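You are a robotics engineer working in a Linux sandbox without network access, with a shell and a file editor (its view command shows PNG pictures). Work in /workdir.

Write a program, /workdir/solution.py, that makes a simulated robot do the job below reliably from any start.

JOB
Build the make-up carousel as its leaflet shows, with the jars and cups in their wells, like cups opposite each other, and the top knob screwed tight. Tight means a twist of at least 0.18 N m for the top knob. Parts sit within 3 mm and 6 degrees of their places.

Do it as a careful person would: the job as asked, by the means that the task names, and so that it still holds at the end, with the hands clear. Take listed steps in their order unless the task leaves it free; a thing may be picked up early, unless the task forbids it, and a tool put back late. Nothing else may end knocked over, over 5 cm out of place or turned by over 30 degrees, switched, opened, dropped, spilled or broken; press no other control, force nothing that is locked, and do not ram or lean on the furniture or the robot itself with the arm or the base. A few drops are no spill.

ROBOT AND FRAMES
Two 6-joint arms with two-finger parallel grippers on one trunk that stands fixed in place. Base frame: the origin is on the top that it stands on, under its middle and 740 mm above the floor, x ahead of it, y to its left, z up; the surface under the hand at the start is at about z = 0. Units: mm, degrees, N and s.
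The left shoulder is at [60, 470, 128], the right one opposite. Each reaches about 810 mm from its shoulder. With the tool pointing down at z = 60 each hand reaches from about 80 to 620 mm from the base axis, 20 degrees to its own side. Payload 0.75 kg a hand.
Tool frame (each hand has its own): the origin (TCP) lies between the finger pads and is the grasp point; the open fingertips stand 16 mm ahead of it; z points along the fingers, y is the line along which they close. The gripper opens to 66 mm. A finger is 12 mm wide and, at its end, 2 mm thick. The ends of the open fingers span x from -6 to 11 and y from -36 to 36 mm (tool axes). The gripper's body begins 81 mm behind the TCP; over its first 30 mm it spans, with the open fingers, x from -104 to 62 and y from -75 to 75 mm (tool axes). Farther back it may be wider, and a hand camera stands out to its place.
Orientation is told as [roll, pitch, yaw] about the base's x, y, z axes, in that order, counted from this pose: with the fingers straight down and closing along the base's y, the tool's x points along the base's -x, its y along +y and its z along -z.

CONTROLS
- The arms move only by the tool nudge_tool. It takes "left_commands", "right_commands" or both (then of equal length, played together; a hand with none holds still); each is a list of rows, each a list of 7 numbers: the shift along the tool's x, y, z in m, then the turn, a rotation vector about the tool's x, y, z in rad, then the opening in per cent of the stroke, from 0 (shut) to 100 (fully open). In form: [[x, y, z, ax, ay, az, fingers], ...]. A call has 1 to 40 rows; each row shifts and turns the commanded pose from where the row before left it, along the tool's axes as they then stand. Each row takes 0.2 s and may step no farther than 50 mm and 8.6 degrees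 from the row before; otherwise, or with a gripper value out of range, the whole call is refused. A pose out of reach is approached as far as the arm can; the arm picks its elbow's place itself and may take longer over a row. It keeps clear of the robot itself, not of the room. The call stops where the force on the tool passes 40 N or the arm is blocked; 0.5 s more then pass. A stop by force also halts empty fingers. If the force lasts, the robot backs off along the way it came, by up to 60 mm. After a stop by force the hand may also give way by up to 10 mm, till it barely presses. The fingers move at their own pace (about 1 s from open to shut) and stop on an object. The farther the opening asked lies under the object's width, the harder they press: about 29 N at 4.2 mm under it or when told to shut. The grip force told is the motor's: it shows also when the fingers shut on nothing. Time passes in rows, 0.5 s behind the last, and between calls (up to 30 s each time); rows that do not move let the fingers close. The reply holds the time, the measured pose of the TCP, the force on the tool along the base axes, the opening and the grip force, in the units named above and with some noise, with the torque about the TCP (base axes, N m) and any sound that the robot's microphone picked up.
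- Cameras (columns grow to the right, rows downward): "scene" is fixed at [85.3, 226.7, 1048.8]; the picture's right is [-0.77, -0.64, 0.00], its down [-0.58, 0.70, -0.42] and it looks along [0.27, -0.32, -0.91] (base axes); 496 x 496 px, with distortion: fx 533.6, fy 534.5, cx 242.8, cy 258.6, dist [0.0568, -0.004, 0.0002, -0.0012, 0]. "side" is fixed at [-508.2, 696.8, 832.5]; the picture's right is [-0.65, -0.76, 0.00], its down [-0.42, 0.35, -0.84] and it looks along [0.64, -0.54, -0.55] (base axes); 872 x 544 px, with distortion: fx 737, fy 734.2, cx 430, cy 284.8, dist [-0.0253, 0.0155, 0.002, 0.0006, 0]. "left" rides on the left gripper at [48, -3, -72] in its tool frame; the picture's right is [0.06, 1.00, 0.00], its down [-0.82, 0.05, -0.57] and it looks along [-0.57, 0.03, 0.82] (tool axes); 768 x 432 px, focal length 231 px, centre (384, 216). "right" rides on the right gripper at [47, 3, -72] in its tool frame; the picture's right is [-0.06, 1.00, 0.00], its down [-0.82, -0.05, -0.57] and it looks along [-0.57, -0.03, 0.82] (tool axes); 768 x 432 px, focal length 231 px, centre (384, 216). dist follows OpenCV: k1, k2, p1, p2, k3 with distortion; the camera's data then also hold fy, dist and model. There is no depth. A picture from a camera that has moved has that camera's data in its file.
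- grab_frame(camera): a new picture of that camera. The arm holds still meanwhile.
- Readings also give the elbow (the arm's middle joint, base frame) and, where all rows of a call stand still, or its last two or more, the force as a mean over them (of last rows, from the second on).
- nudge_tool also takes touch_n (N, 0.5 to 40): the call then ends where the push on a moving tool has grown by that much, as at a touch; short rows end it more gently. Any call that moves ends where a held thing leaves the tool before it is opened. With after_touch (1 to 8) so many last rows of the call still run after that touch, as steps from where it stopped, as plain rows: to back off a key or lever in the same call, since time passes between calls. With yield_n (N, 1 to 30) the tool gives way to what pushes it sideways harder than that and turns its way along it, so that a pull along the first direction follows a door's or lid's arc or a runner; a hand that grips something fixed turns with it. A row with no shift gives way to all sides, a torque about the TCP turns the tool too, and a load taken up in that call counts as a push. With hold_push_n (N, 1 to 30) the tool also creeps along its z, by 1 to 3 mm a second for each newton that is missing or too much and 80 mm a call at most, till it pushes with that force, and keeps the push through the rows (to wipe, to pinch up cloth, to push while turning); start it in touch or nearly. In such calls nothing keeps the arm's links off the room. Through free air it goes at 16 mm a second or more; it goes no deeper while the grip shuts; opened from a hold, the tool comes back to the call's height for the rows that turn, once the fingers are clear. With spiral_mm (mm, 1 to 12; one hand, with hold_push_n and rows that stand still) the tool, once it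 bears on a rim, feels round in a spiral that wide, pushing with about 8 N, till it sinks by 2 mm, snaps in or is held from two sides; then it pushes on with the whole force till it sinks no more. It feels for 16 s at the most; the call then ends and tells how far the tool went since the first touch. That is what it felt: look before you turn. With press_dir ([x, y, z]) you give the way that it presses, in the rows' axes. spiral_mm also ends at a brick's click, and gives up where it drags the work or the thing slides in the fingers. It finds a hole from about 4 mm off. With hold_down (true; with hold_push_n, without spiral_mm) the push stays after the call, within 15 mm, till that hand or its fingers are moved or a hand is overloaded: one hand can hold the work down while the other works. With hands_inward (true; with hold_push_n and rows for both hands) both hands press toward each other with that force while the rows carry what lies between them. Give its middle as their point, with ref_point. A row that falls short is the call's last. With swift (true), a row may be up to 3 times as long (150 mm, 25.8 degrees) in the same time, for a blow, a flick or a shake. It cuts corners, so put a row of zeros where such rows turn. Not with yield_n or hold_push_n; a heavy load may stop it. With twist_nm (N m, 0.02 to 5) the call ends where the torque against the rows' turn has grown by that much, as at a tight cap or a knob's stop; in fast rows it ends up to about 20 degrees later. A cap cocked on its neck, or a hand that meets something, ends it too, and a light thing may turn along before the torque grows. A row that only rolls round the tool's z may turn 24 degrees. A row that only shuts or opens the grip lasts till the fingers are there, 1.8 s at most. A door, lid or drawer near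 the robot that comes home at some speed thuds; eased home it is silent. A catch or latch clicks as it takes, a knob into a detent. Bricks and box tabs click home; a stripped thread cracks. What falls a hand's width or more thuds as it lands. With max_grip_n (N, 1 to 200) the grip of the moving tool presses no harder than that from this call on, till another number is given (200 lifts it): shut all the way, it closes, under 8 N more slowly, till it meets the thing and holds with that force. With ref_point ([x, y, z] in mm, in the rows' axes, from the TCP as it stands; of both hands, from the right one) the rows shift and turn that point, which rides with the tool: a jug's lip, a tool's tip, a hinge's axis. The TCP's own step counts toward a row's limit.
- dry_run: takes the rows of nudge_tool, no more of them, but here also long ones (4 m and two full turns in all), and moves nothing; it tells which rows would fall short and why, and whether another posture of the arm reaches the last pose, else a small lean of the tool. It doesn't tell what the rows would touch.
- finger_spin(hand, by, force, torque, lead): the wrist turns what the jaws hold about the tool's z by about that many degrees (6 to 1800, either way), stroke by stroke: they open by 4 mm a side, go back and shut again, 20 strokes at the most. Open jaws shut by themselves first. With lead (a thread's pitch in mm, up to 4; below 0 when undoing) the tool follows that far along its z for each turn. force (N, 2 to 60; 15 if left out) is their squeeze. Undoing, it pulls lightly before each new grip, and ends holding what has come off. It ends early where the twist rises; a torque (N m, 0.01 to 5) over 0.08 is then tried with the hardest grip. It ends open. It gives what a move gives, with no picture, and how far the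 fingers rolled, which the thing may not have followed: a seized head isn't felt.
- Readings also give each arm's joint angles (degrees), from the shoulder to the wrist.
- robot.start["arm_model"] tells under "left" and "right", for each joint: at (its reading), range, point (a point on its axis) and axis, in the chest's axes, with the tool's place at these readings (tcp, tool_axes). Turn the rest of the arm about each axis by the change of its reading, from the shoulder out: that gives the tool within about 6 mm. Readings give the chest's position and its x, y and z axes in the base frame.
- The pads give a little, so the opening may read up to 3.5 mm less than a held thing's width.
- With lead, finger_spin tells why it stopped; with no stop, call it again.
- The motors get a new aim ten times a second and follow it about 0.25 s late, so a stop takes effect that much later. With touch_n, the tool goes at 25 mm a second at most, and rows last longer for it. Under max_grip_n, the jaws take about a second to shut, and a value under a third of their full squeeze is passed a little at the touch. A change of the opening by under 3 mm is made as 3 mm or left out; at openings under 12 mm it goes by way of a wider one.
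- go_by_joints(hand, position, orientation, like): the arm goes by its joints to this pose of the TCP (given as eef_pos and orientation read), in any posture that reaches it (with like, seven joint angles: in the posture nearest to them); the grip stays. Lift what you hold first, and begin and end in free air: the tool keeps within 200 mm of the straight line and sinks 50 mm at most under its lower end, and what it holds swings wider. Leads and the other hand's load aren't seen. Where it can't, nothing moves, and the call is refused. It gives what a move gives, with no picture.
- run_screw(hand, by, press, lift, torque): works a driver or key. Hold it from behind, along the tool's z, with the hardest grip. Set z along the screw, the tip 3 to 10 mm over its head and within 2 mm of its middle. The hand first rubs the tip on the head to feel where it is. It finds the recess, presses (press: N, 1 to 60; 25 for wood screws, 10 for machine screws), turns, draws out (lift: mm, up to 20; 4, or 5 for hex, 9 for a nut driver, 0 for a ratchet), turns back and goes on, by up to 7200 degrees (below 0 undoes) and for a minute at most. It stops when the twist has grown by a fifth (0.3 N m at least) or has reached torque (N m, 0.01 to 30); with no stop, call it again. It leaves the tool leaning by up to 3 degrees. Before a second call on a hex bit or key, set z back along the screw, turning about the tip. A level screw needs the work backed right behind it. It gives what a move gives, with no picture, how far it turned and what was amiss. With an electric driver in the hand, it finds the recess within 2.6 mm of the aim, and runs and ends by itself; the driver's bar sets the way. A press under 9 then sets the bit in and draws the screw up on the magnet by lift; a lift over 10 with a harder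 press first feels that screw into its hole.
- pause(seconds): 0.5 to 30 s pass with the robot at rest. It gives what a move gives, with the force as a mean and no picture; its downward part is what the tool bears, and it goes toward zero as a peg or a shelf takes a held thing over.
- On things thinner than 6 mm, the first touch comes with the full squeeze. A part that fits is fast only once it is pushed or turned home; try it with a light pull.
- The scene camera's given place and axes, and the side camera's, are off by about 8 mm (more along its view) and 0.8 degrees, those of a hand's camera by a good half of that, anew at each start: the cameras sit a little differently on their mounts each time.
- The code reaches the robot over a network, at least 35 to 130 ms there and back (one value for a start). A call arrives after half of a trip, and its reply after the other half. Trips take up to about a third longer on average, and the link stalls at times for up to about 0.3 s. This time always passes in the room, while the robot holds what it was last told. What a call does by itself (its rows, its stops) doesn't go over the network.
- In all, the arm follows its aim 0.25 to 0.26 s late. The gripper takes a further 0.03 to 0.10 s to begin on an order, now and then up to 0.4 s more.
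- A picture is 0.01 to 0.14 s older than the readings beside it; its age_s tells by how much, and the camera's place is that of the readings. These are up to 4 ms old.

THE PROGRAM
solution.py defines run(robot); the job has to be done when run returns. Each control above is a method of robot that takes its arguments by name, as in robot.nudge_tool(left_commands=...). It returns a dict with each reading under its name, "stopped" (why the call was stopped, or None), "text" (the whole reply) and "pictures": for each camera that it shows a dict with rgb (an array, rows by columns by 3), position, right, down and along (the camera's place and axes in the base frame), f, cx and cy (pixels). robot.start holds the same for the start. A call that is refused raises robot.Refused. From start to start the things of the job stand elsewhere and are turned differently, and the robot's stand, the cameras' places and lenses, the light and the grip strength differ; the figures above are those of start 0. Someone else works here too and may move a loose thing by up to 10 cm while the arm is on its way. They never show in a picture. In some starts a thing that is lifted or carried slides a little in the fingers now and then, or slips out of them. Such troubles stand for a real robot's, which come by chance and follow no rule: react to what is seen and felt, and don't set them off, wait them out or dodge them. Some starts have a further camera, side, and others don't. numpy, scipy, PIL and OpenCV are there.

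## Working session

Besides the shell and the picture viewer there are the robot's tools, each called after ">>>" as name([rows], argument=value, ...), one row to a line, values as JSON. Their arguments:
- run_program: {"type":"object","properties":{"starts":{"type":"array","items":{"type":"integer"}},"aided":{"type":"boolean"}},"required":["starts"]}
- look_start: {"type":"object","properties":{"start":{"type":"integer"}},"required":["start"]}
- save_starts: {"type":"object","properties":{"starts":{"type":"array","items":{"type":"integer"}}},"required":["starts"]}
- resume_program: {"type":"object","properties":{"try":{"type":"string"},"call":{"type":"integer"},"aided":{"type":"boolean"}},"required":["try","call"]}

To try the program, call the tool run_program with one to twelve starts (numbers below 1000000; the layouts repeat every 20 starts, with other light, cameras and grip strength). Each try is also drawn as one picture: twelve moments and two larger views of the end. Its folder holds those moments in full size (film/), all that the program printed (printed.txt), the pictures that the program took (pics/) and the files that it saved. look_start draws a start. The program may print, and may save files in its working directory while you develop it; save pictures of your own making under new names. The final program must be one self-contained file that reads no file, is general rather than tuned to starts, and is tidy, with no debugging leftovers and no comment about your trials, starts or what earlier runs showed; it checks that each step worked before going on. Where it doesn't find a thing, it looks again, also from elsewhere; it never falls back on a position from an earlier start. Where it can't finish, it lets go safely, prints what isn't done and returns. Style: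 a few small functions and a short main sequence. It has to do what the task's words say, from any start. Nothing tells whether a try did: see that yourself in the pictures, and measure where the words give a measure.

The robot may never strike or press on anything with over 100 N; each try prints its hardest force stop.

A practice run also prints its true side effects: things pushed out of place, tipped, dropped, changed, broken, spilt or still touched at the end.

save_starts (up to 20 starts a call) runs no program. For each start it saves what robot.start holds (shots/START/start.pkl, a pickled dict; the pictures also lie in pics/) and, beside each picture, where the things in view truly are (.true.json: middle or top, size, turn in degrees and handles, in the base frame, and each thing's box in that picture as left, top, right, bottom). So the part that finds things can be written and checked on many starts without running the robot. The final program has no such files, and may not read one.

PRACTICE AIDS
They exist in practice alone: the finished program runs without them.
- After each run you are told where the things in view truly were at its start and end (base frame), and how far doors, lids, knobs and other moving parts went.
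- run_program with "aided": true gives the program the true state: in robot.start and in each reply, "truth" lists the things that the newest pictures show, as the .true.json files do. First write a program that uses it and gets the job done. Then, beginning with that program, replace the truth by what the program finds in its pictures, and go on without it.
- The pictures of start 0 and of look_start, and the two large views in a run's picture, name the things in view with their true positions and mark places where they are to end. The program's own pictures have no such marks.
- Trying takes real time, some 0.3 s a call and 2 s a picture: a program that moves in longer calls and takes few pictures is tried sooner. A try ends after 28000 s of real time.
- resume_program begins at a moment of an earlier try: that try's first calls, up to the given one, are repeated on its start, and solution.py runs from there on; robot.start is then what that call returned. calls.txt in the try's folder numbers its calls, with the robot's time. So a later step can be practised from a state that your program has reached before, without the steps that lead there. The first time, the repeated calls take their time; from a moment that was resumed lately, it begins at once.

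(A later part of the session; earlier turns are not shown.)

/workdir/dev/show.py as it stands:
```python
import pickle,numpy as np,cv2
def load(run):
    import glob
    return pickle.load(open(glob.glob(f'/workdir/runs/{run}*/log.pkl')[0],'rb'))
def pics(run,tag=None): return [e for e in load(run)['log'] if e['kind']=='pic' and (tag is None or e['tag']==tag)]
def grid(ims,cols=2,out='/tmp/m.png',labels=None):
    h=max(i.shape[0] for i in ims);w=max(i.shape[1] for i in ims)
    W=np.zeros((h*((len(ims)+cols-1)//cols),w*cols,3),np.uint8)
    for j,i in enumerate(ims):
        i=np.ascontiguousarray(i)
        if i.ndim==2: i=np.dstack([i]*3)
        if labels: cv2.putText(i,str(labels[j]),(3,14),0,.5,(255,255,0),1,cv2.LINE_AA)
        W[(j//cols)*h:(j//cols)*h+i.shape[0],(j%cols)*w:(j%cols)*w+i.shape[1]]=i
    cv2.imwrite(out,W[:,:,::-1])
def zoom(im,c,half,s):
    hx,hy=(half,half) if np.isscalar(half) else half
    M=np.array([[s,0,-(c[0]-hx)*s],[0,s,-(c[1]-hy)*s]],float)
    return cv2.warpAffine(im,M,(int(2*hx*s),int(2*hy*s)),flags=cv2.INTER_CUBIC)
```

View /tmp/m.png

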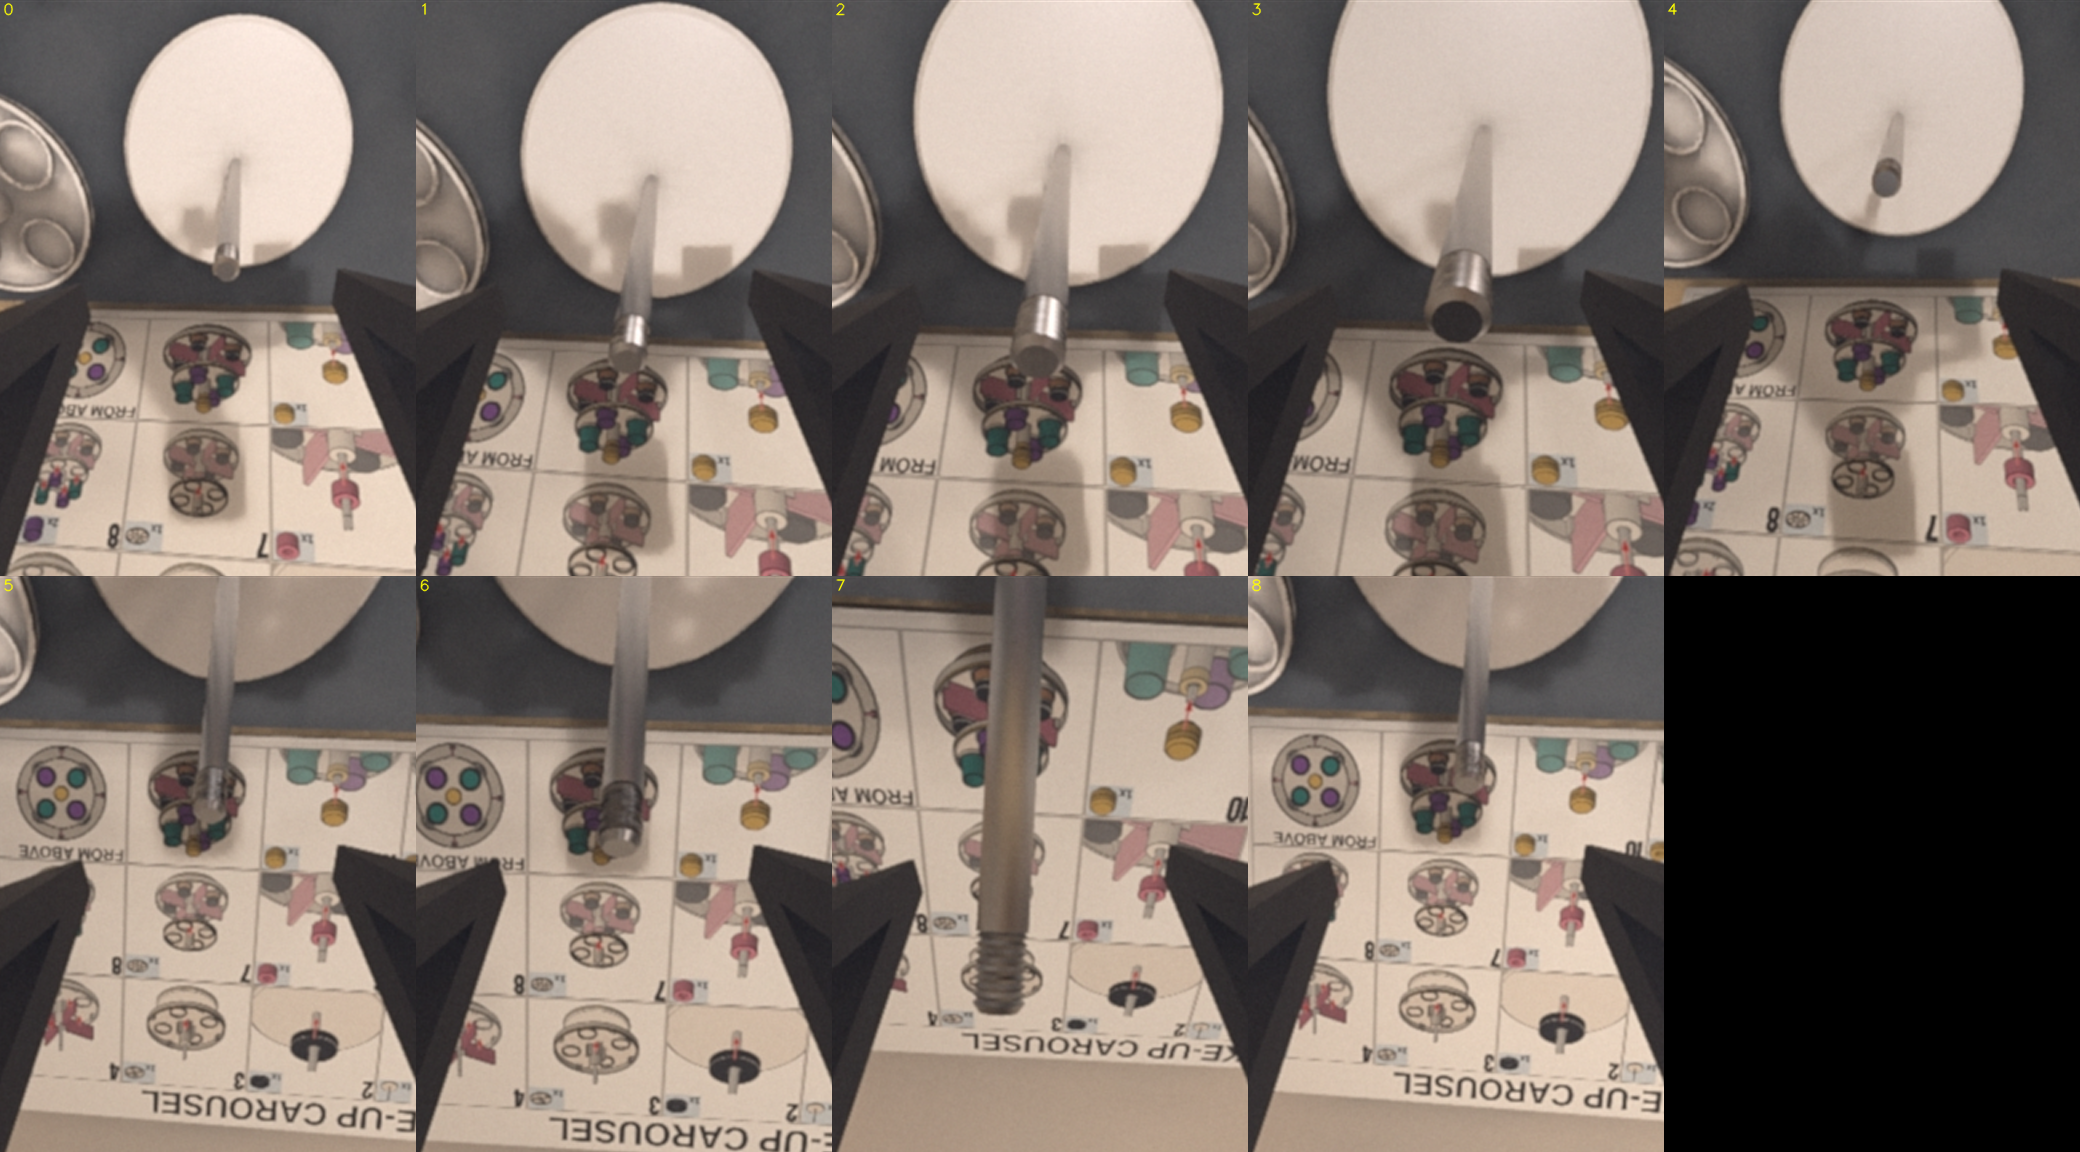

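View /tmp/m2.png

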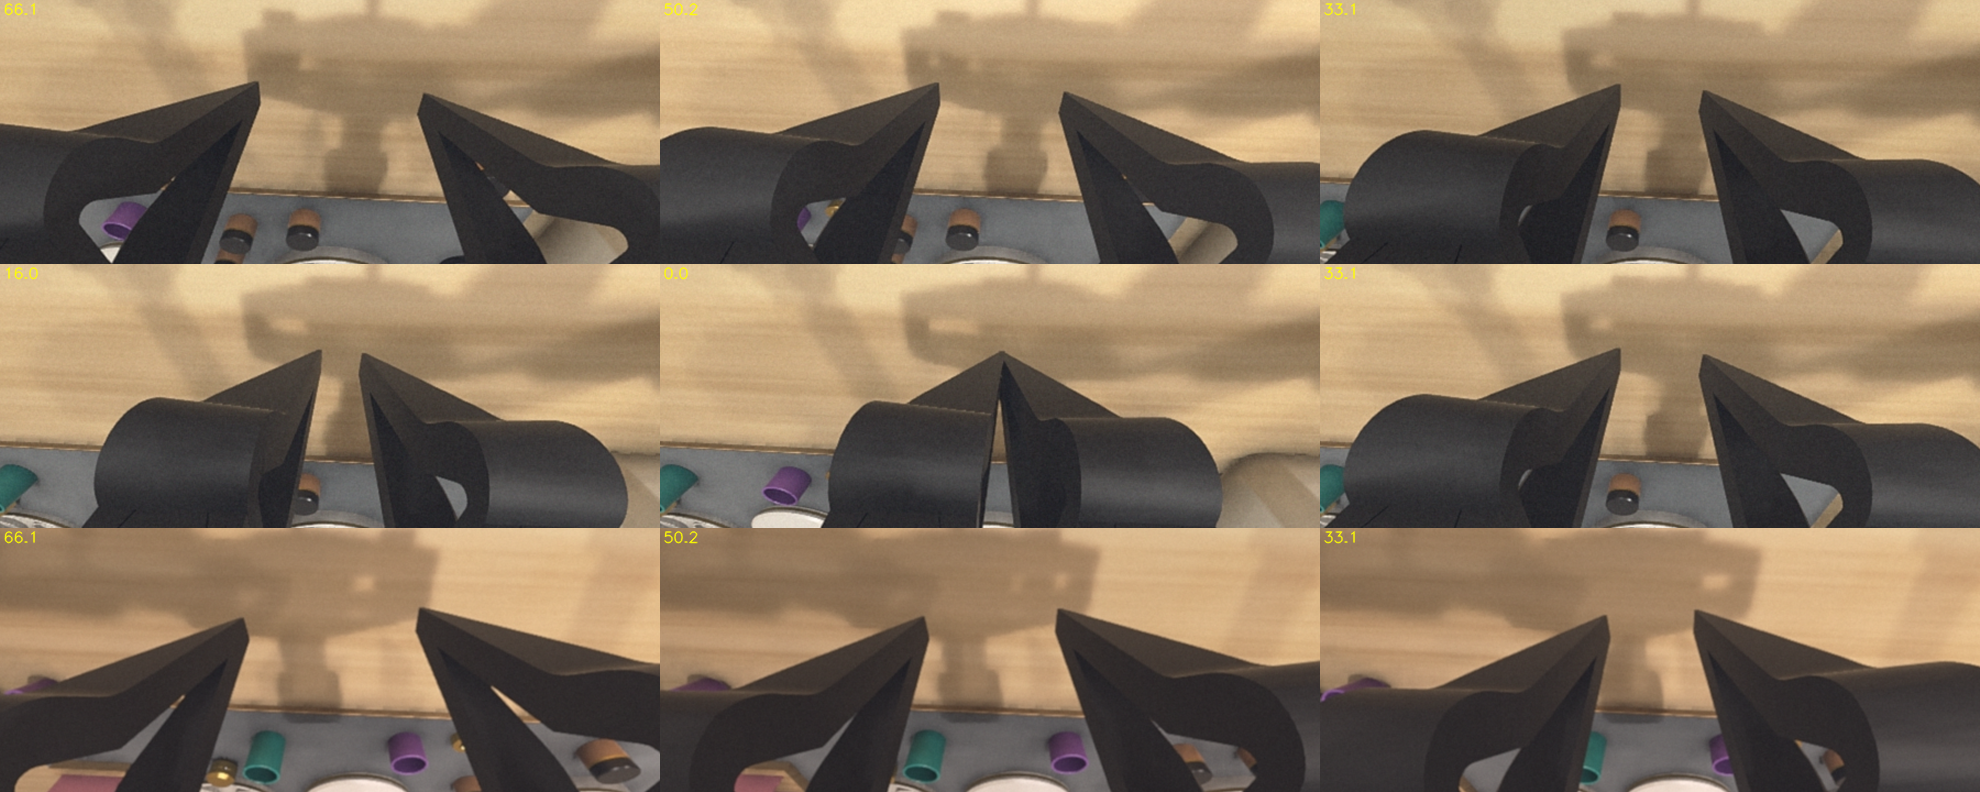

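```bash
cd /workdir/dev; cat > vis0.py <<'E'
import numpy as np, cv2
from scipy.spatial.transform import Rotation as Rot
from scipy import ndimage as ndi
np.set_printoptions(suppress=True,precision=2,linewidth=200)
def rot(v): return cv2.Rodrigues(np.asarray(v,float))[0]
def rotvec(R): return Rot.from_matrix(R).as_rotvec()
class Cam:
    def __init__(s,pic):
        s.rgb=pic['rgb']; s.img=pic['rgb'].astype(np.float32)
        s.f=np.array([pic['f'],pic.get('fy',pic['f'])]); s.c=np.array([pic['cx'],pic['cy']])-.5; s.dist=pic.get('dist')
        s.R=Rot.from_matrix(np.array([pic['right'],pic['down'],pic['along']]).T).as_matrix(); s.p=np.array(pic['position'],float)
    def proj(s,P,R=None,p=None):
        X=(P-(s.p if p is None else p))@(s.R if R is None else R)
        x=X[...,:2]/np.maximum(X[...,2:],1)
        if s.dist is not None:
            k1,k2,p1,p2,_=s.dist; r2=(x**2).sum(-1,keepdims=True); a,b=x[...,:1],x[...,1:]
            x=x*(1+k1*r2+k2*r2**2)+np.concatenate([2*p1*a*b+p2*(r2+2*a*a),p1*(r2+2*b*b)+2*p2*a*b],-1)
        return x*s.f+s.c
    def sample(s,uv,img=None):
        img=s.img if img is None else img
        sh=uv.shape[:-1]; uv=uv.reshape(sh[0],-1,2).astype(np.float32)
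        o=cv2.remap(img,uv[...,0],uv[...,1],cv2.INTER_CUBIC,borderMode=cv2.BORDER_REPLICATE)
        return o.reshape(*sh,-1)
    def rectify(s,c,z,half,res,yaw=0):
        g=np.arange(-half,half,res); X,Y=np.meshgrid(g,-g)
        P=np.stack([X,Y,X*0],-1)@rot([0,0,yaw]).T+[c[0],c[1],z]
        return np.clip(s.sample(s.proj(P)),0,255).astype(np.uint8)
def circ(r,z,n=60,c=(0,0),a0=0,a1=2*np.pi):
    a=a0+(a1-a0)*(np.arange(n)+.5)/n
    return np.c_[c[0]+r*np.cos(a),c[1]+r*np.sin(a),np.full(n,z)],np.c_[-np.sin(a),np.cos(a),np.zeros(n)]
def search(cam,uv,nrm,rng,pol=None,img=None):
    """best edge along each normal: offset px, strength"""
    t=np.arange(-rng-1,rng+1.01,.5); tan=nrm[:,::-1]*[1,-1]
    S=sum(cam.sample(uv[:,None]+t[None,:,None]*nrm[:,None]+k*tan[:,None],img) for k in (-1,0,1))/3
    G=(S[:,2:]-S[:,:-2]); t=t[1:-1]
    g=np.linalg.norm(G,axis=2)/np.sqrt(G.shape[2])
    if pol is not None: g=np.where(pol[:,None]==0,g,np.maximum(G.mean(2)*pol[:,None],0))
    pk=(g[:,1:-1]>=g[:,:-2])&(g[:,1:-1]>g[:,2:])
    sc=np.where(pk,g[:,1:-1]*np.exp(-.5*(t[1:-1]/rng)**2),0); i=sc.argmax(1)+1; r=np.arange(len(i))
    a,b,c=g[r,i-1],g[r,i],g[r,i+1]
    return t[i]+.25*(a-c)/np.minimum(a-2*b+c,-1e-6),np.where(sc.max(1)>0,b,0)
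def overlay(cam,curves,c,half,s,dots=None):
    from show import zoom
    im=zoom(cam.rgb,c,half,s); hx,hy=(half,half) if np.isscalar(half) else half
    for P in curves:
        uv=(cam.proj(P)-[c[0]-hx,c[1]-hy])*s
        for u in uv:
            if np.abs(u).max()<5000: cv2.circle(im,tuple(int(x) for x in np.round(u*8)),8,(255,0,0),-1,cv2.LINE_AA,3)
    return im
E
cat > /tmp/a.py <<'E'
from show import *; from vis0 import *
P=pics('005','large')
ims=[]
for i in (1,10,11,17):
    cam=Cam(P[i]['pic']); C=np.array([425,140,8.])
    cs=[circ(90,18)[0]+C,circ(12.5,62,20)[0]+C]
    ims.append(overlay(cam,cs,cam.proj(C+[0,0,20]),160,3))
grid(ims,2)
E
PYTHONPATH=. python3 /tmp/a.py
```

```text
Traceback (most recent call last):
  File "/tmp/a.py", line 1, in <module>
    from show import *; from vis0 import *
    ^^^^^^^^^^^^^^^^^^
  File "/workdir/dev/show.py", line 1, in <module>
    import pickle,numpy as np,cv2
ModuleNotFoundError: No module named 'cv2'
```

View /tmp/m.png

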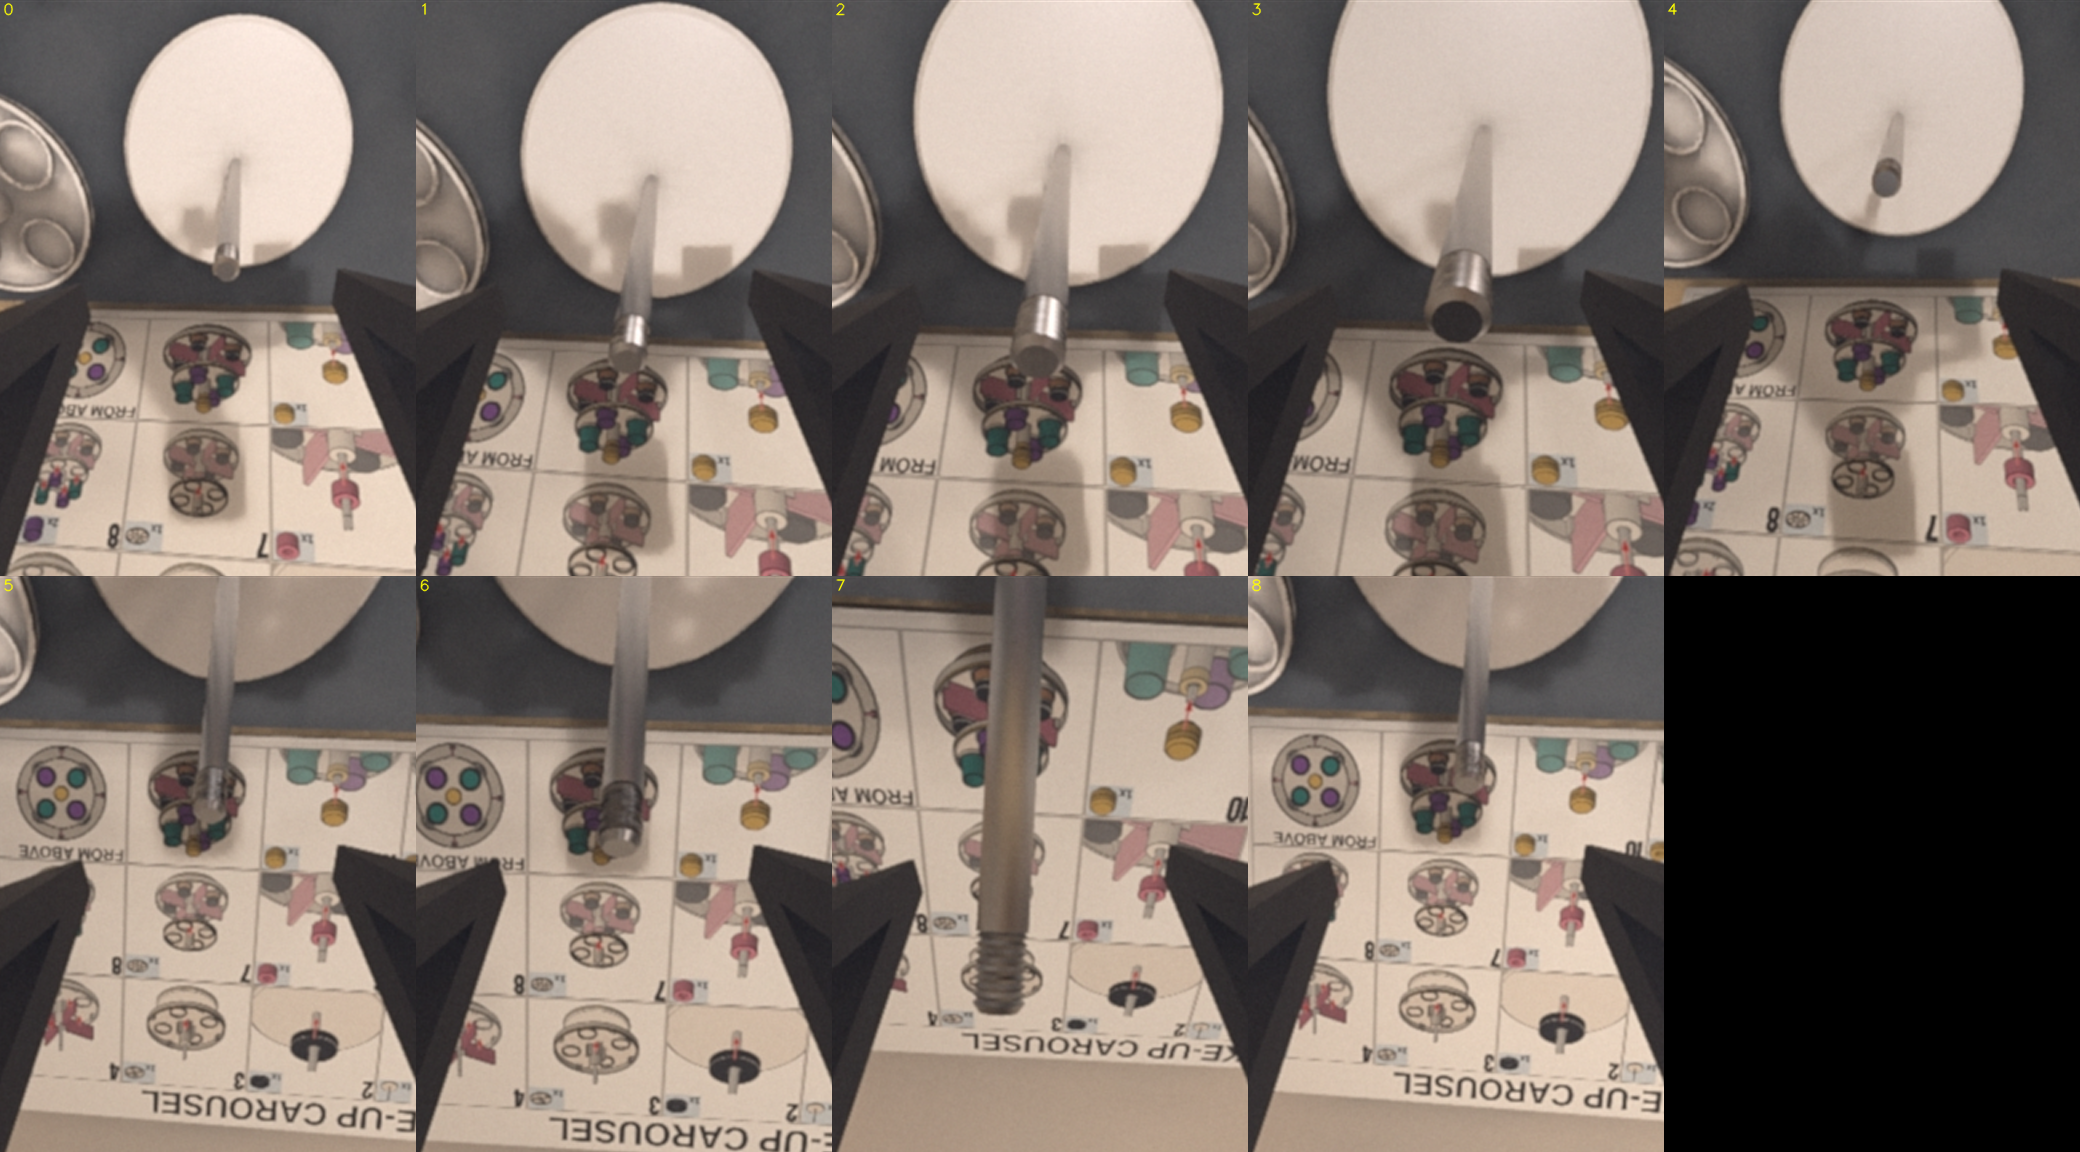

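```bash
cd /workdir/dev; echo $PYTHONPATH; cp /tmp/a.py t1.py; python3 t1.py
```

```text
(no output)
```

View /tmp/m.png

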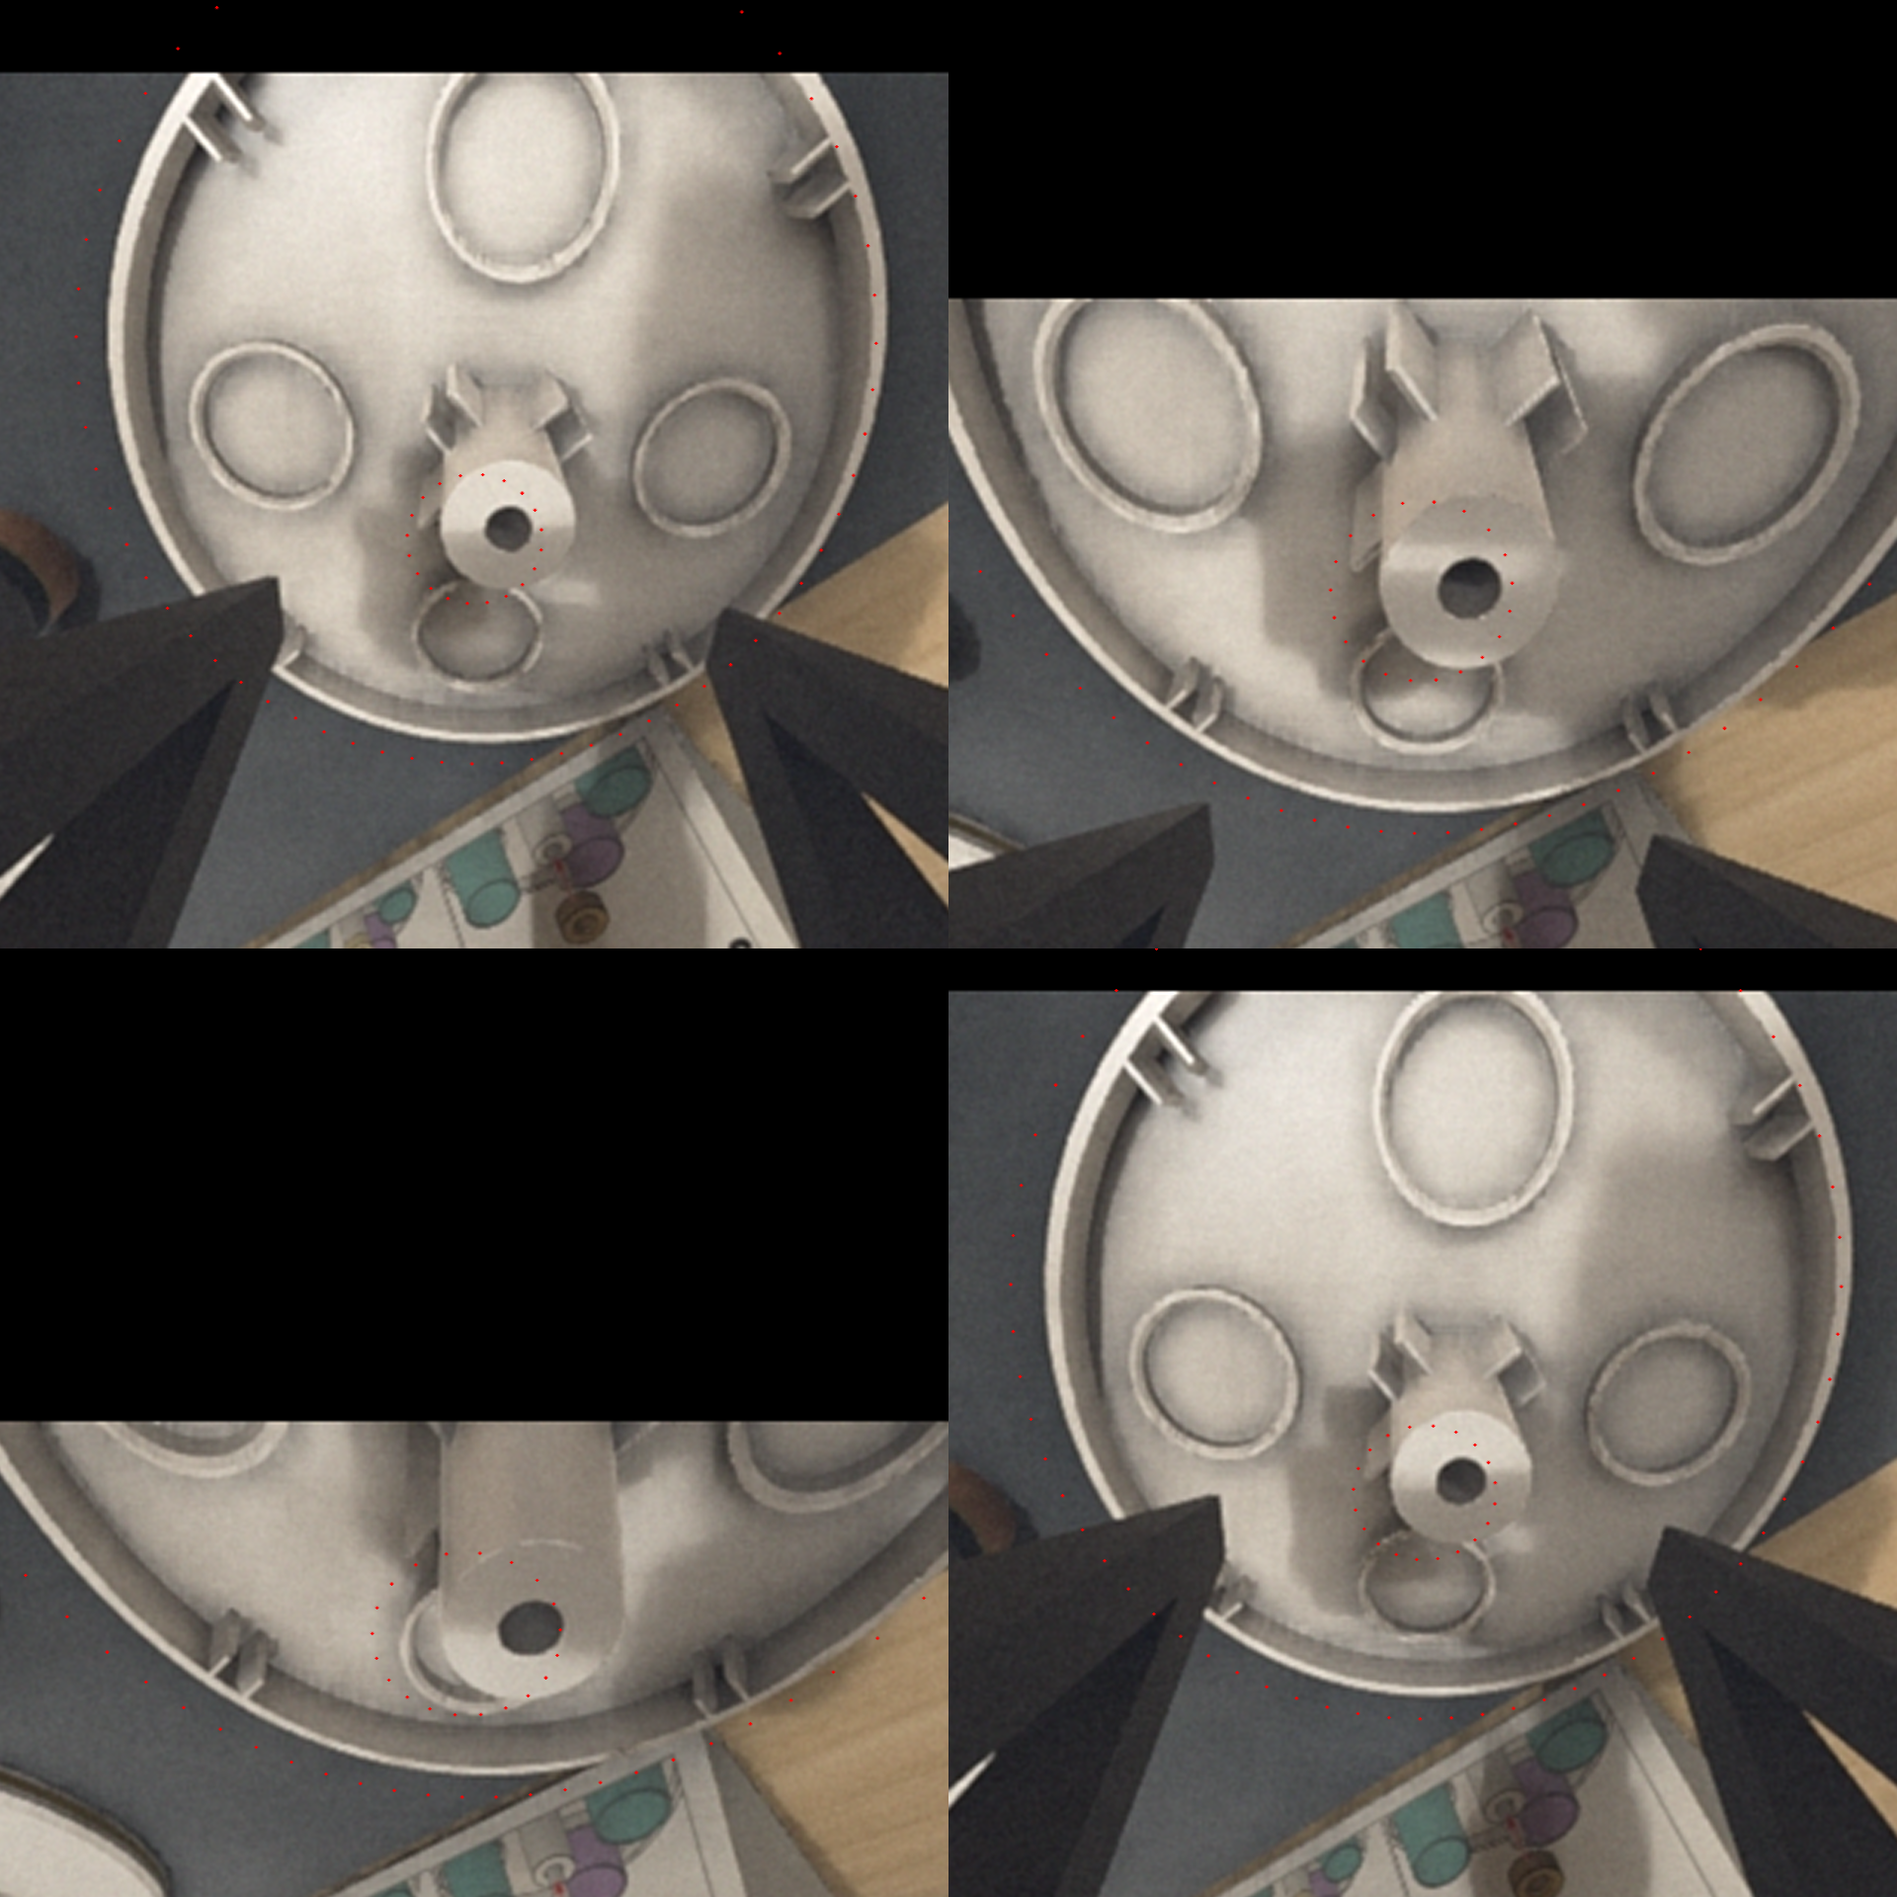

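```bash
cd /workdir/dev; cat >> vis0.py <<'E'
from scipy.optimize import least_squares
def fingermask(cam):
    g=cv2.GaussianBlur(cam.img.mean(2),(0,0),1.5); m=(g<52).astype(np.uint8)
    m=cv2.morphologyEx(m,cv2.MORPH_OPEN,np.ones((5,5)))
    n,l=cv2.connectedComponents(m); keep=np.isin(l,[x for x in set(l[-1]) if x]); keep[:140]=0
    return cv2.dilate(keep.astype(np.uint8),np.ones((9,9)))
def measure(cam,P,T,rng,pol=None,mask=None):
    uv=cam.proj(P); t=cam.proj(P+.2*T)-uv; t/=np.linalg.norm(t,axis=1)[:,None]+1e-9; n=t[:,::-1]*[-1,1]
    h,w=cam.img.shape[:2]; ok=(uv>2).all(1)&(uv<[w-3,h-3]).all(1)&((P-cam.p)@cam.R[:,2]>10)
    ui=np.clip(uv,0,[w-1,h-1]).astype(int)
    if mask is not None: ok&=mask[ui[:,1],ui[:,0]]==0
    d,s=search(cam,np.clip(uv,-50,2000),n,rng,pol)
    return uv+d[:,None]*n,n,np.where(ok,s,0)
def fitcam(cam,P,T,pol,rngs,mask,smin=5,prior=(10,.05),W=None):
    R0,p0=cam.R.copy(),cam.p.copy(); x=np.zeros(6)
    for rng in rngs:
        m,n,s=measure(cam,P,T,rng,pol,mask); ok=s>smin
        w=np.ones(len(P)) if W is None else W
        def res(x): return np.r_[w[ok]*((cam.proj(P[ok],rot(x[3:])@R0,p0+x[:3])-m[ok])*n[ok]).sum(1),x[:3]/prior[0]*.3,x[3:]/prior[1]*.3]
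        o=least_squares(res,x,loss='cauchy',f_scale=max(.3,rng/6),x_scale=[1,1,1,.005,.005,.005]); x=o.x
        cam.R,cam.p=rot(x[3:])@R0,p0+x[:3]
    return x,np.median(np.abs(o.fun)),ok.sum()
E
cat > t1.py <<'E'
from show import *; from vis0 import *
P=pics('005','large'); C=np.array([425,140,8.])
cams=[Cam(e['pic']) for e in P]
a,b=circ(90,16,200),circ(4.5,62,30)
Pm,T=np.r_[a[0],b[0]]+C,np.r_[a[1],b[1]]; pol=np.r_[-np.ones(200),np.ones(30)]
for cam in cams:
    m=fingermask(cam)
    x0=fitcam(cam,a[0]+C,a[1],pol[:200],(20,10,5,3),m,25,prior=(3,.03))
    x=fitcam(cam,Pm,T,pol,(8,5,3,2),m,15)
    print(x0[0][:3],np.degrees(x0[0][3:]),x[0][:3],np.degrees(x[0][3:]),round(x[1],2),x[2])
import pickle; pickle.dump([(c.R,c.p) for c in cams],open('/tmp/poses.pkl','wb'))
ims=[]
for z in (6,10):
    ims.append(np.mean([cams[i].rectify(C,8+z,95,.2) for i in (0,3,4,5,6,7,8,13,14,15)],0).astype(np.uint8))
grid(ims,2)
E
python3 t1.py
```

```text
[-8.63 -4.04  2.68] [-0.05 -2.29 -1.13] [ 1.83 -0.89  0.62] [0.2  0.43 0.02] 0.08 189
[-8.85 -4.    2.89] [-0.1  -2.28 -1.09] [ 1.83 -1.02  0.71] [ 0.26  0.49 -0.  ] 0.09 166
[-9.08 -2.94  3.02] [-0.4  -2.31 -0.6 ] [ 1.66 -1.82  0.44] [ 0.49  0.43 -0.05] 0.06 153
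[-8.56 -3.7   2.89] [-0.21 -2.22 -0.98] [ 1.73 -1.52  0.68] [ 0.4   0.45 -0.04] 0.09 166
[-7.7  -8.65  2.4 ] [-0.28 -2.52 -0.47] [2.1  0.51 0.78] [-0.14  0.57 -0.01] 0.11 168
[ -2.94 -10.54   3.61] [-0.35 -2.78  0.26] [1.13 1.67 0.79] [-0.46  0.31 -0.01] 0.09 169
[-7.08 -0.92  4.75] [ 0.31 -2.27 -0.71] [ 0.6  -1.39  0.47] [0.37 0.17 0.01] 0.07 161
[-3.35  0.82  6.19] [ 0.35 -2.53 -0.66] [-0.85 -1.85  0.6 ] [ 0.5  -0.22  0.01] 0.08 165
[ 0.03 -0.7   7.59] [ 0.53 -2.92  0.18] [-1.33 -0.24  0.42] [ 0.07 -0.36  0.01] 0.07 170
[-6.7  -0.76  4.93] [ 0.25 -2.19 -0.72] [ 0.23 -1.7   0.52] [ 0.45  0.06 -0.02] 0.06 161
[-9.84 -3.63  2.89] [ 0.17 -2.45 -1.1 ] [ 1.98 -1.08  0.59] [ 0.27  0.51 -0.01] 0.08 139
[-10.9   -2.93   2.36] [ 0.34 -2.5  -1.8 ] [ 2.27 -1.84  0.79] [ 0.44  0.48 -0.05] 0.1 109
[-7.52 -4.97  2.78] [-0.19 -2.04 -1.51] [ 1.62 -0.6   0.83] [0.15 0.45 0.04] 0.09 187
[-9.84 -7.6   2.81] [-0.03 -1.85 -0.91] [2.35 0.19 1.03] [-0.06  0.68 -0.02] 0.13 158
[-7.63 -1.79  2.42] [ 0.1  -2.45 -0.89] [ 1.15 -1.56  0.65] [0.42 0.32 0.04] 0.08 165
[-8.49 -4.15  3.12] [-0.1  -2.19 -1.09] [ 1.53 -1.14  0.67] [ 0.31  0.42 -0.04] 0.08 165
[-8.92 -3.77  3.16] [ 0.2  -2.22 -1.08] [ 0.66 -1.9   0.83] [0.54 0.19 0.07] 0.09 160
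[-8.59 -3.99  2.99] [-0.15 -2.24 -1.07] [ 1.85 -1.11  0.74] [ 0.3   0.5  -0.04] 0.09 165
[-7.74 -4.81  3.35] [-0.31 -2.05 -1.14] [1.78 0.11 0.95] [-0.02  0.53 -0.06] 0.13 166
[-8.76 -4.07  3.05] [-0.12 -2.25 -1.06] [ 1.89 -1.08  0.74] [ 0.29  0.51 -0.02] 0.09 167
```

View /tmp/m.png

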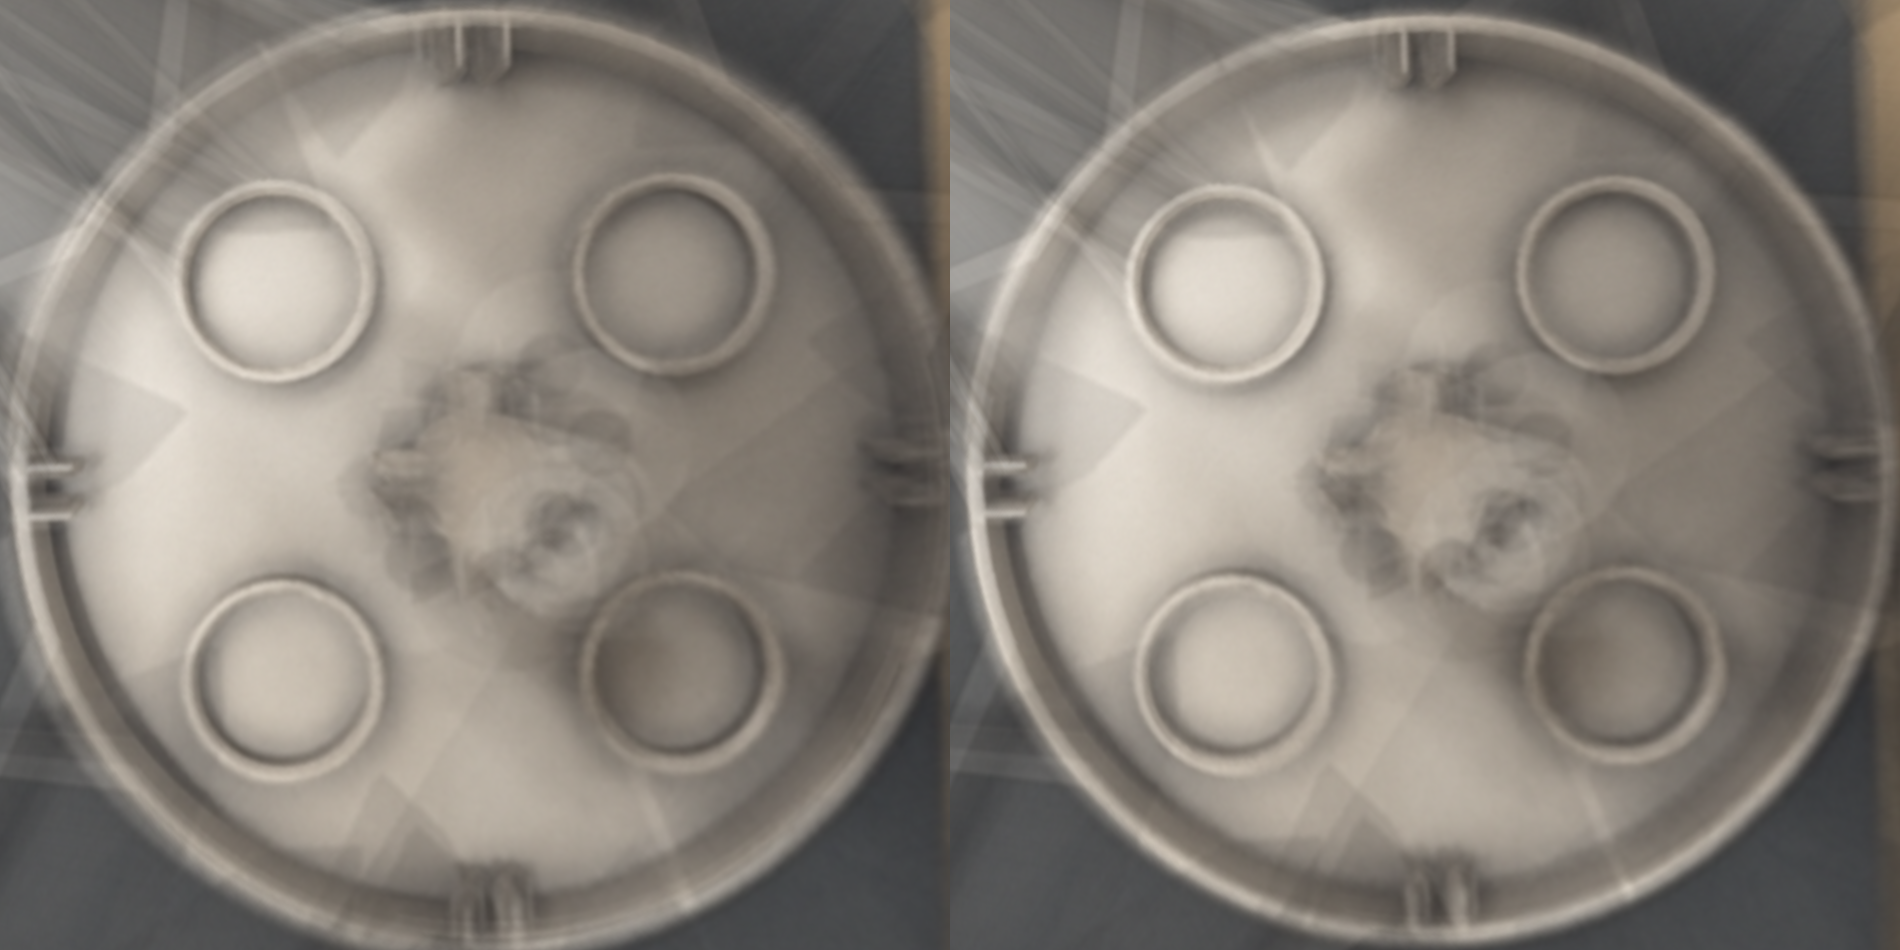

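```bash
cd /workdir/dev; cat >> vis0.py <<'E'
def line(a,b,n):
    a,b=np.array(a,float),np.array(b,float); t=(np.arange(n)+.5)/n
    return a+t[:,None]*(b-a),np.tile((b-a)/np.linalg.norm(b-a),(n,1))
def cat(parts):
    return np.vstack([p[0][0] for p in parts]),np.vstack([p[0][1] for p in parts]),np.concatenate([np.full(len(p[0][0]),p[1]) for p in parts]).astype(float)
def turn(c,a): R=rot([0,0,a]); return c[0]@R.T,c[1]@R.T
def bundle(cams,masks,model,par,free,C,rngs,smin=6,posefree=True):
    import scipy.sparse as sp
    for rng in rngs:
        P,T,pol=model(par); obs=[measure(c,P+C,T,rng,pol,m) for c,m in zip(cams,masks)]
        base=[(c.R.copy(),c.p.copy()) for c in cams]; k=len(free)
        def res(x):
            q=dict(par); q.update(zip(free,x[:k])); P=model(q)[0]+C; out=[]
            for i,(c,(m,n,s)) in enumerate(zip(cams,obs)):
                y=x[k+6*i:k+6*i+6]*posefree; ok=s>smin
                out+= [((c.proj(P[ok],rot(y[3:]/200)@base[i][0],base[i][1]+y[:3])-m[ok])*n[ok]).sum(1),x[k+6*i:k+6*i+6]*.01]
            return np.concatenate(out)
        ns=[(o[2]>smin).sum()+6 for o in obs]
        S=sp.hstack([np.ones((sum(ns),k)),sp.block_diag([np.ones((n,6)) for n in ns])])
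        x=np.r_[[par[f] for f in free],np.zeros(6*len(cams))]
        from scipy.optimize._numdiff import approx_derivative, group_columns
        g=group_columns(S)
        for it in range(6):
            r=res(x); J=approx_derivative(res,x,'2-point',abs_step=1e-4,sparsity=(S,g)).toarray(); w=1/(1+(r/max(.25,rng/8))**2)
            x=x-np.linalg.solve(J.T@(J*w[:,None])+1e-4*np.eye(len(x)),J.T@(w*r))
        par.update(zip(free,x[:k]))
        for i,c in enumerate(cams):
            y=x[k+6*i:k+6*i+6]*posefree; c.R,c.p=rot(y[3:]/200)@base[i][0],base[i][1]+y[:3]
    print({f:round(float(par[f]),2) for f in free},'med',np.median(np.abs(res(x))).round(3))
E
cat > t1.py <<'E'
from show import *; from vis0 import *
P=pics('005','large'); C=np.array([425,140,8.])
cams=[Cam(e['pic']) for e in P]; masks=[fingermask(c) for c in cams]
for c,(R,p) in zip(cams,pickle.load(open('/tmp/poses.pkl','rb'))): c.R,c.p=rot([0,0,-.02])@R,C+rot([0,0,-.02])@(p-C)
par=dict(zr=16,ri=87.5,W=56,wi=17.5,wo=20,zw=10,hub=12.5,hole=4.5)
def model(q):
    L=[(circ(90,q['zr'],200),-1),(circ(q['hole'],62,30),1),(circ(q['hub'],62,40),-1),(circ(q['ri'],q['zr'],150),1)]
    for k in range(4):
        a=np.pi/4+k*np.pi/2;c=q['W']*np.array([np.cos(a),np.sin(a)])
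        L+=[(circ(q['wi'],q['zw'],40,c),1),(circ(q['wo'],q['zw'],40,c),-1)]
    return cat(L)
bundle(cams,masks,model,par,list(par),C,(4,3,2,1.5,1.5,1))
pickle.dump([(c.R,c.p) for c in cams],open('poses_large.pkl','wb'))
ims=[]
for z in (14,16,18,20,22):
  ims.append(np.mean([cams[i].rectify(C+rot([0,0,a])@[82,0,0],8+z,12,.07,a) for i,a in ((1,np.pi),(2,np.pi/2),(4,np.pi/2),(5,-np.pi/2),(6,np.pi),(6,0),(7,0),(8,0),(16,np.pi/2))],0).astype(np.uint8))
for z in (20,24,28,32,36):
  ims.append(np.mean([cams[i].rectify(C+rot([0,0,a])@[16,0,0],8+z,12,.07,a) for i,a in ((1,np.pi),(2,np.pi/2),(4,np.pi),(10,np.pi/2),(10,np.pi),(6,np.pi/2),(7,0),(8,0),(16,np.pi/2))],0).astype(np.uint8))
grid(ims,5,labels=[14,16,18,20,22,20,24,28,32,36])
E
python3 t1.py
```

```text
{'zr': 18.16, 'ri': 86.89, 'W': 55.99, 'wi': 17.1, 'wo': 19.97, 'zw': 9.38, 'hub': 12.98, 'hole': 4.54} med 0.126
```

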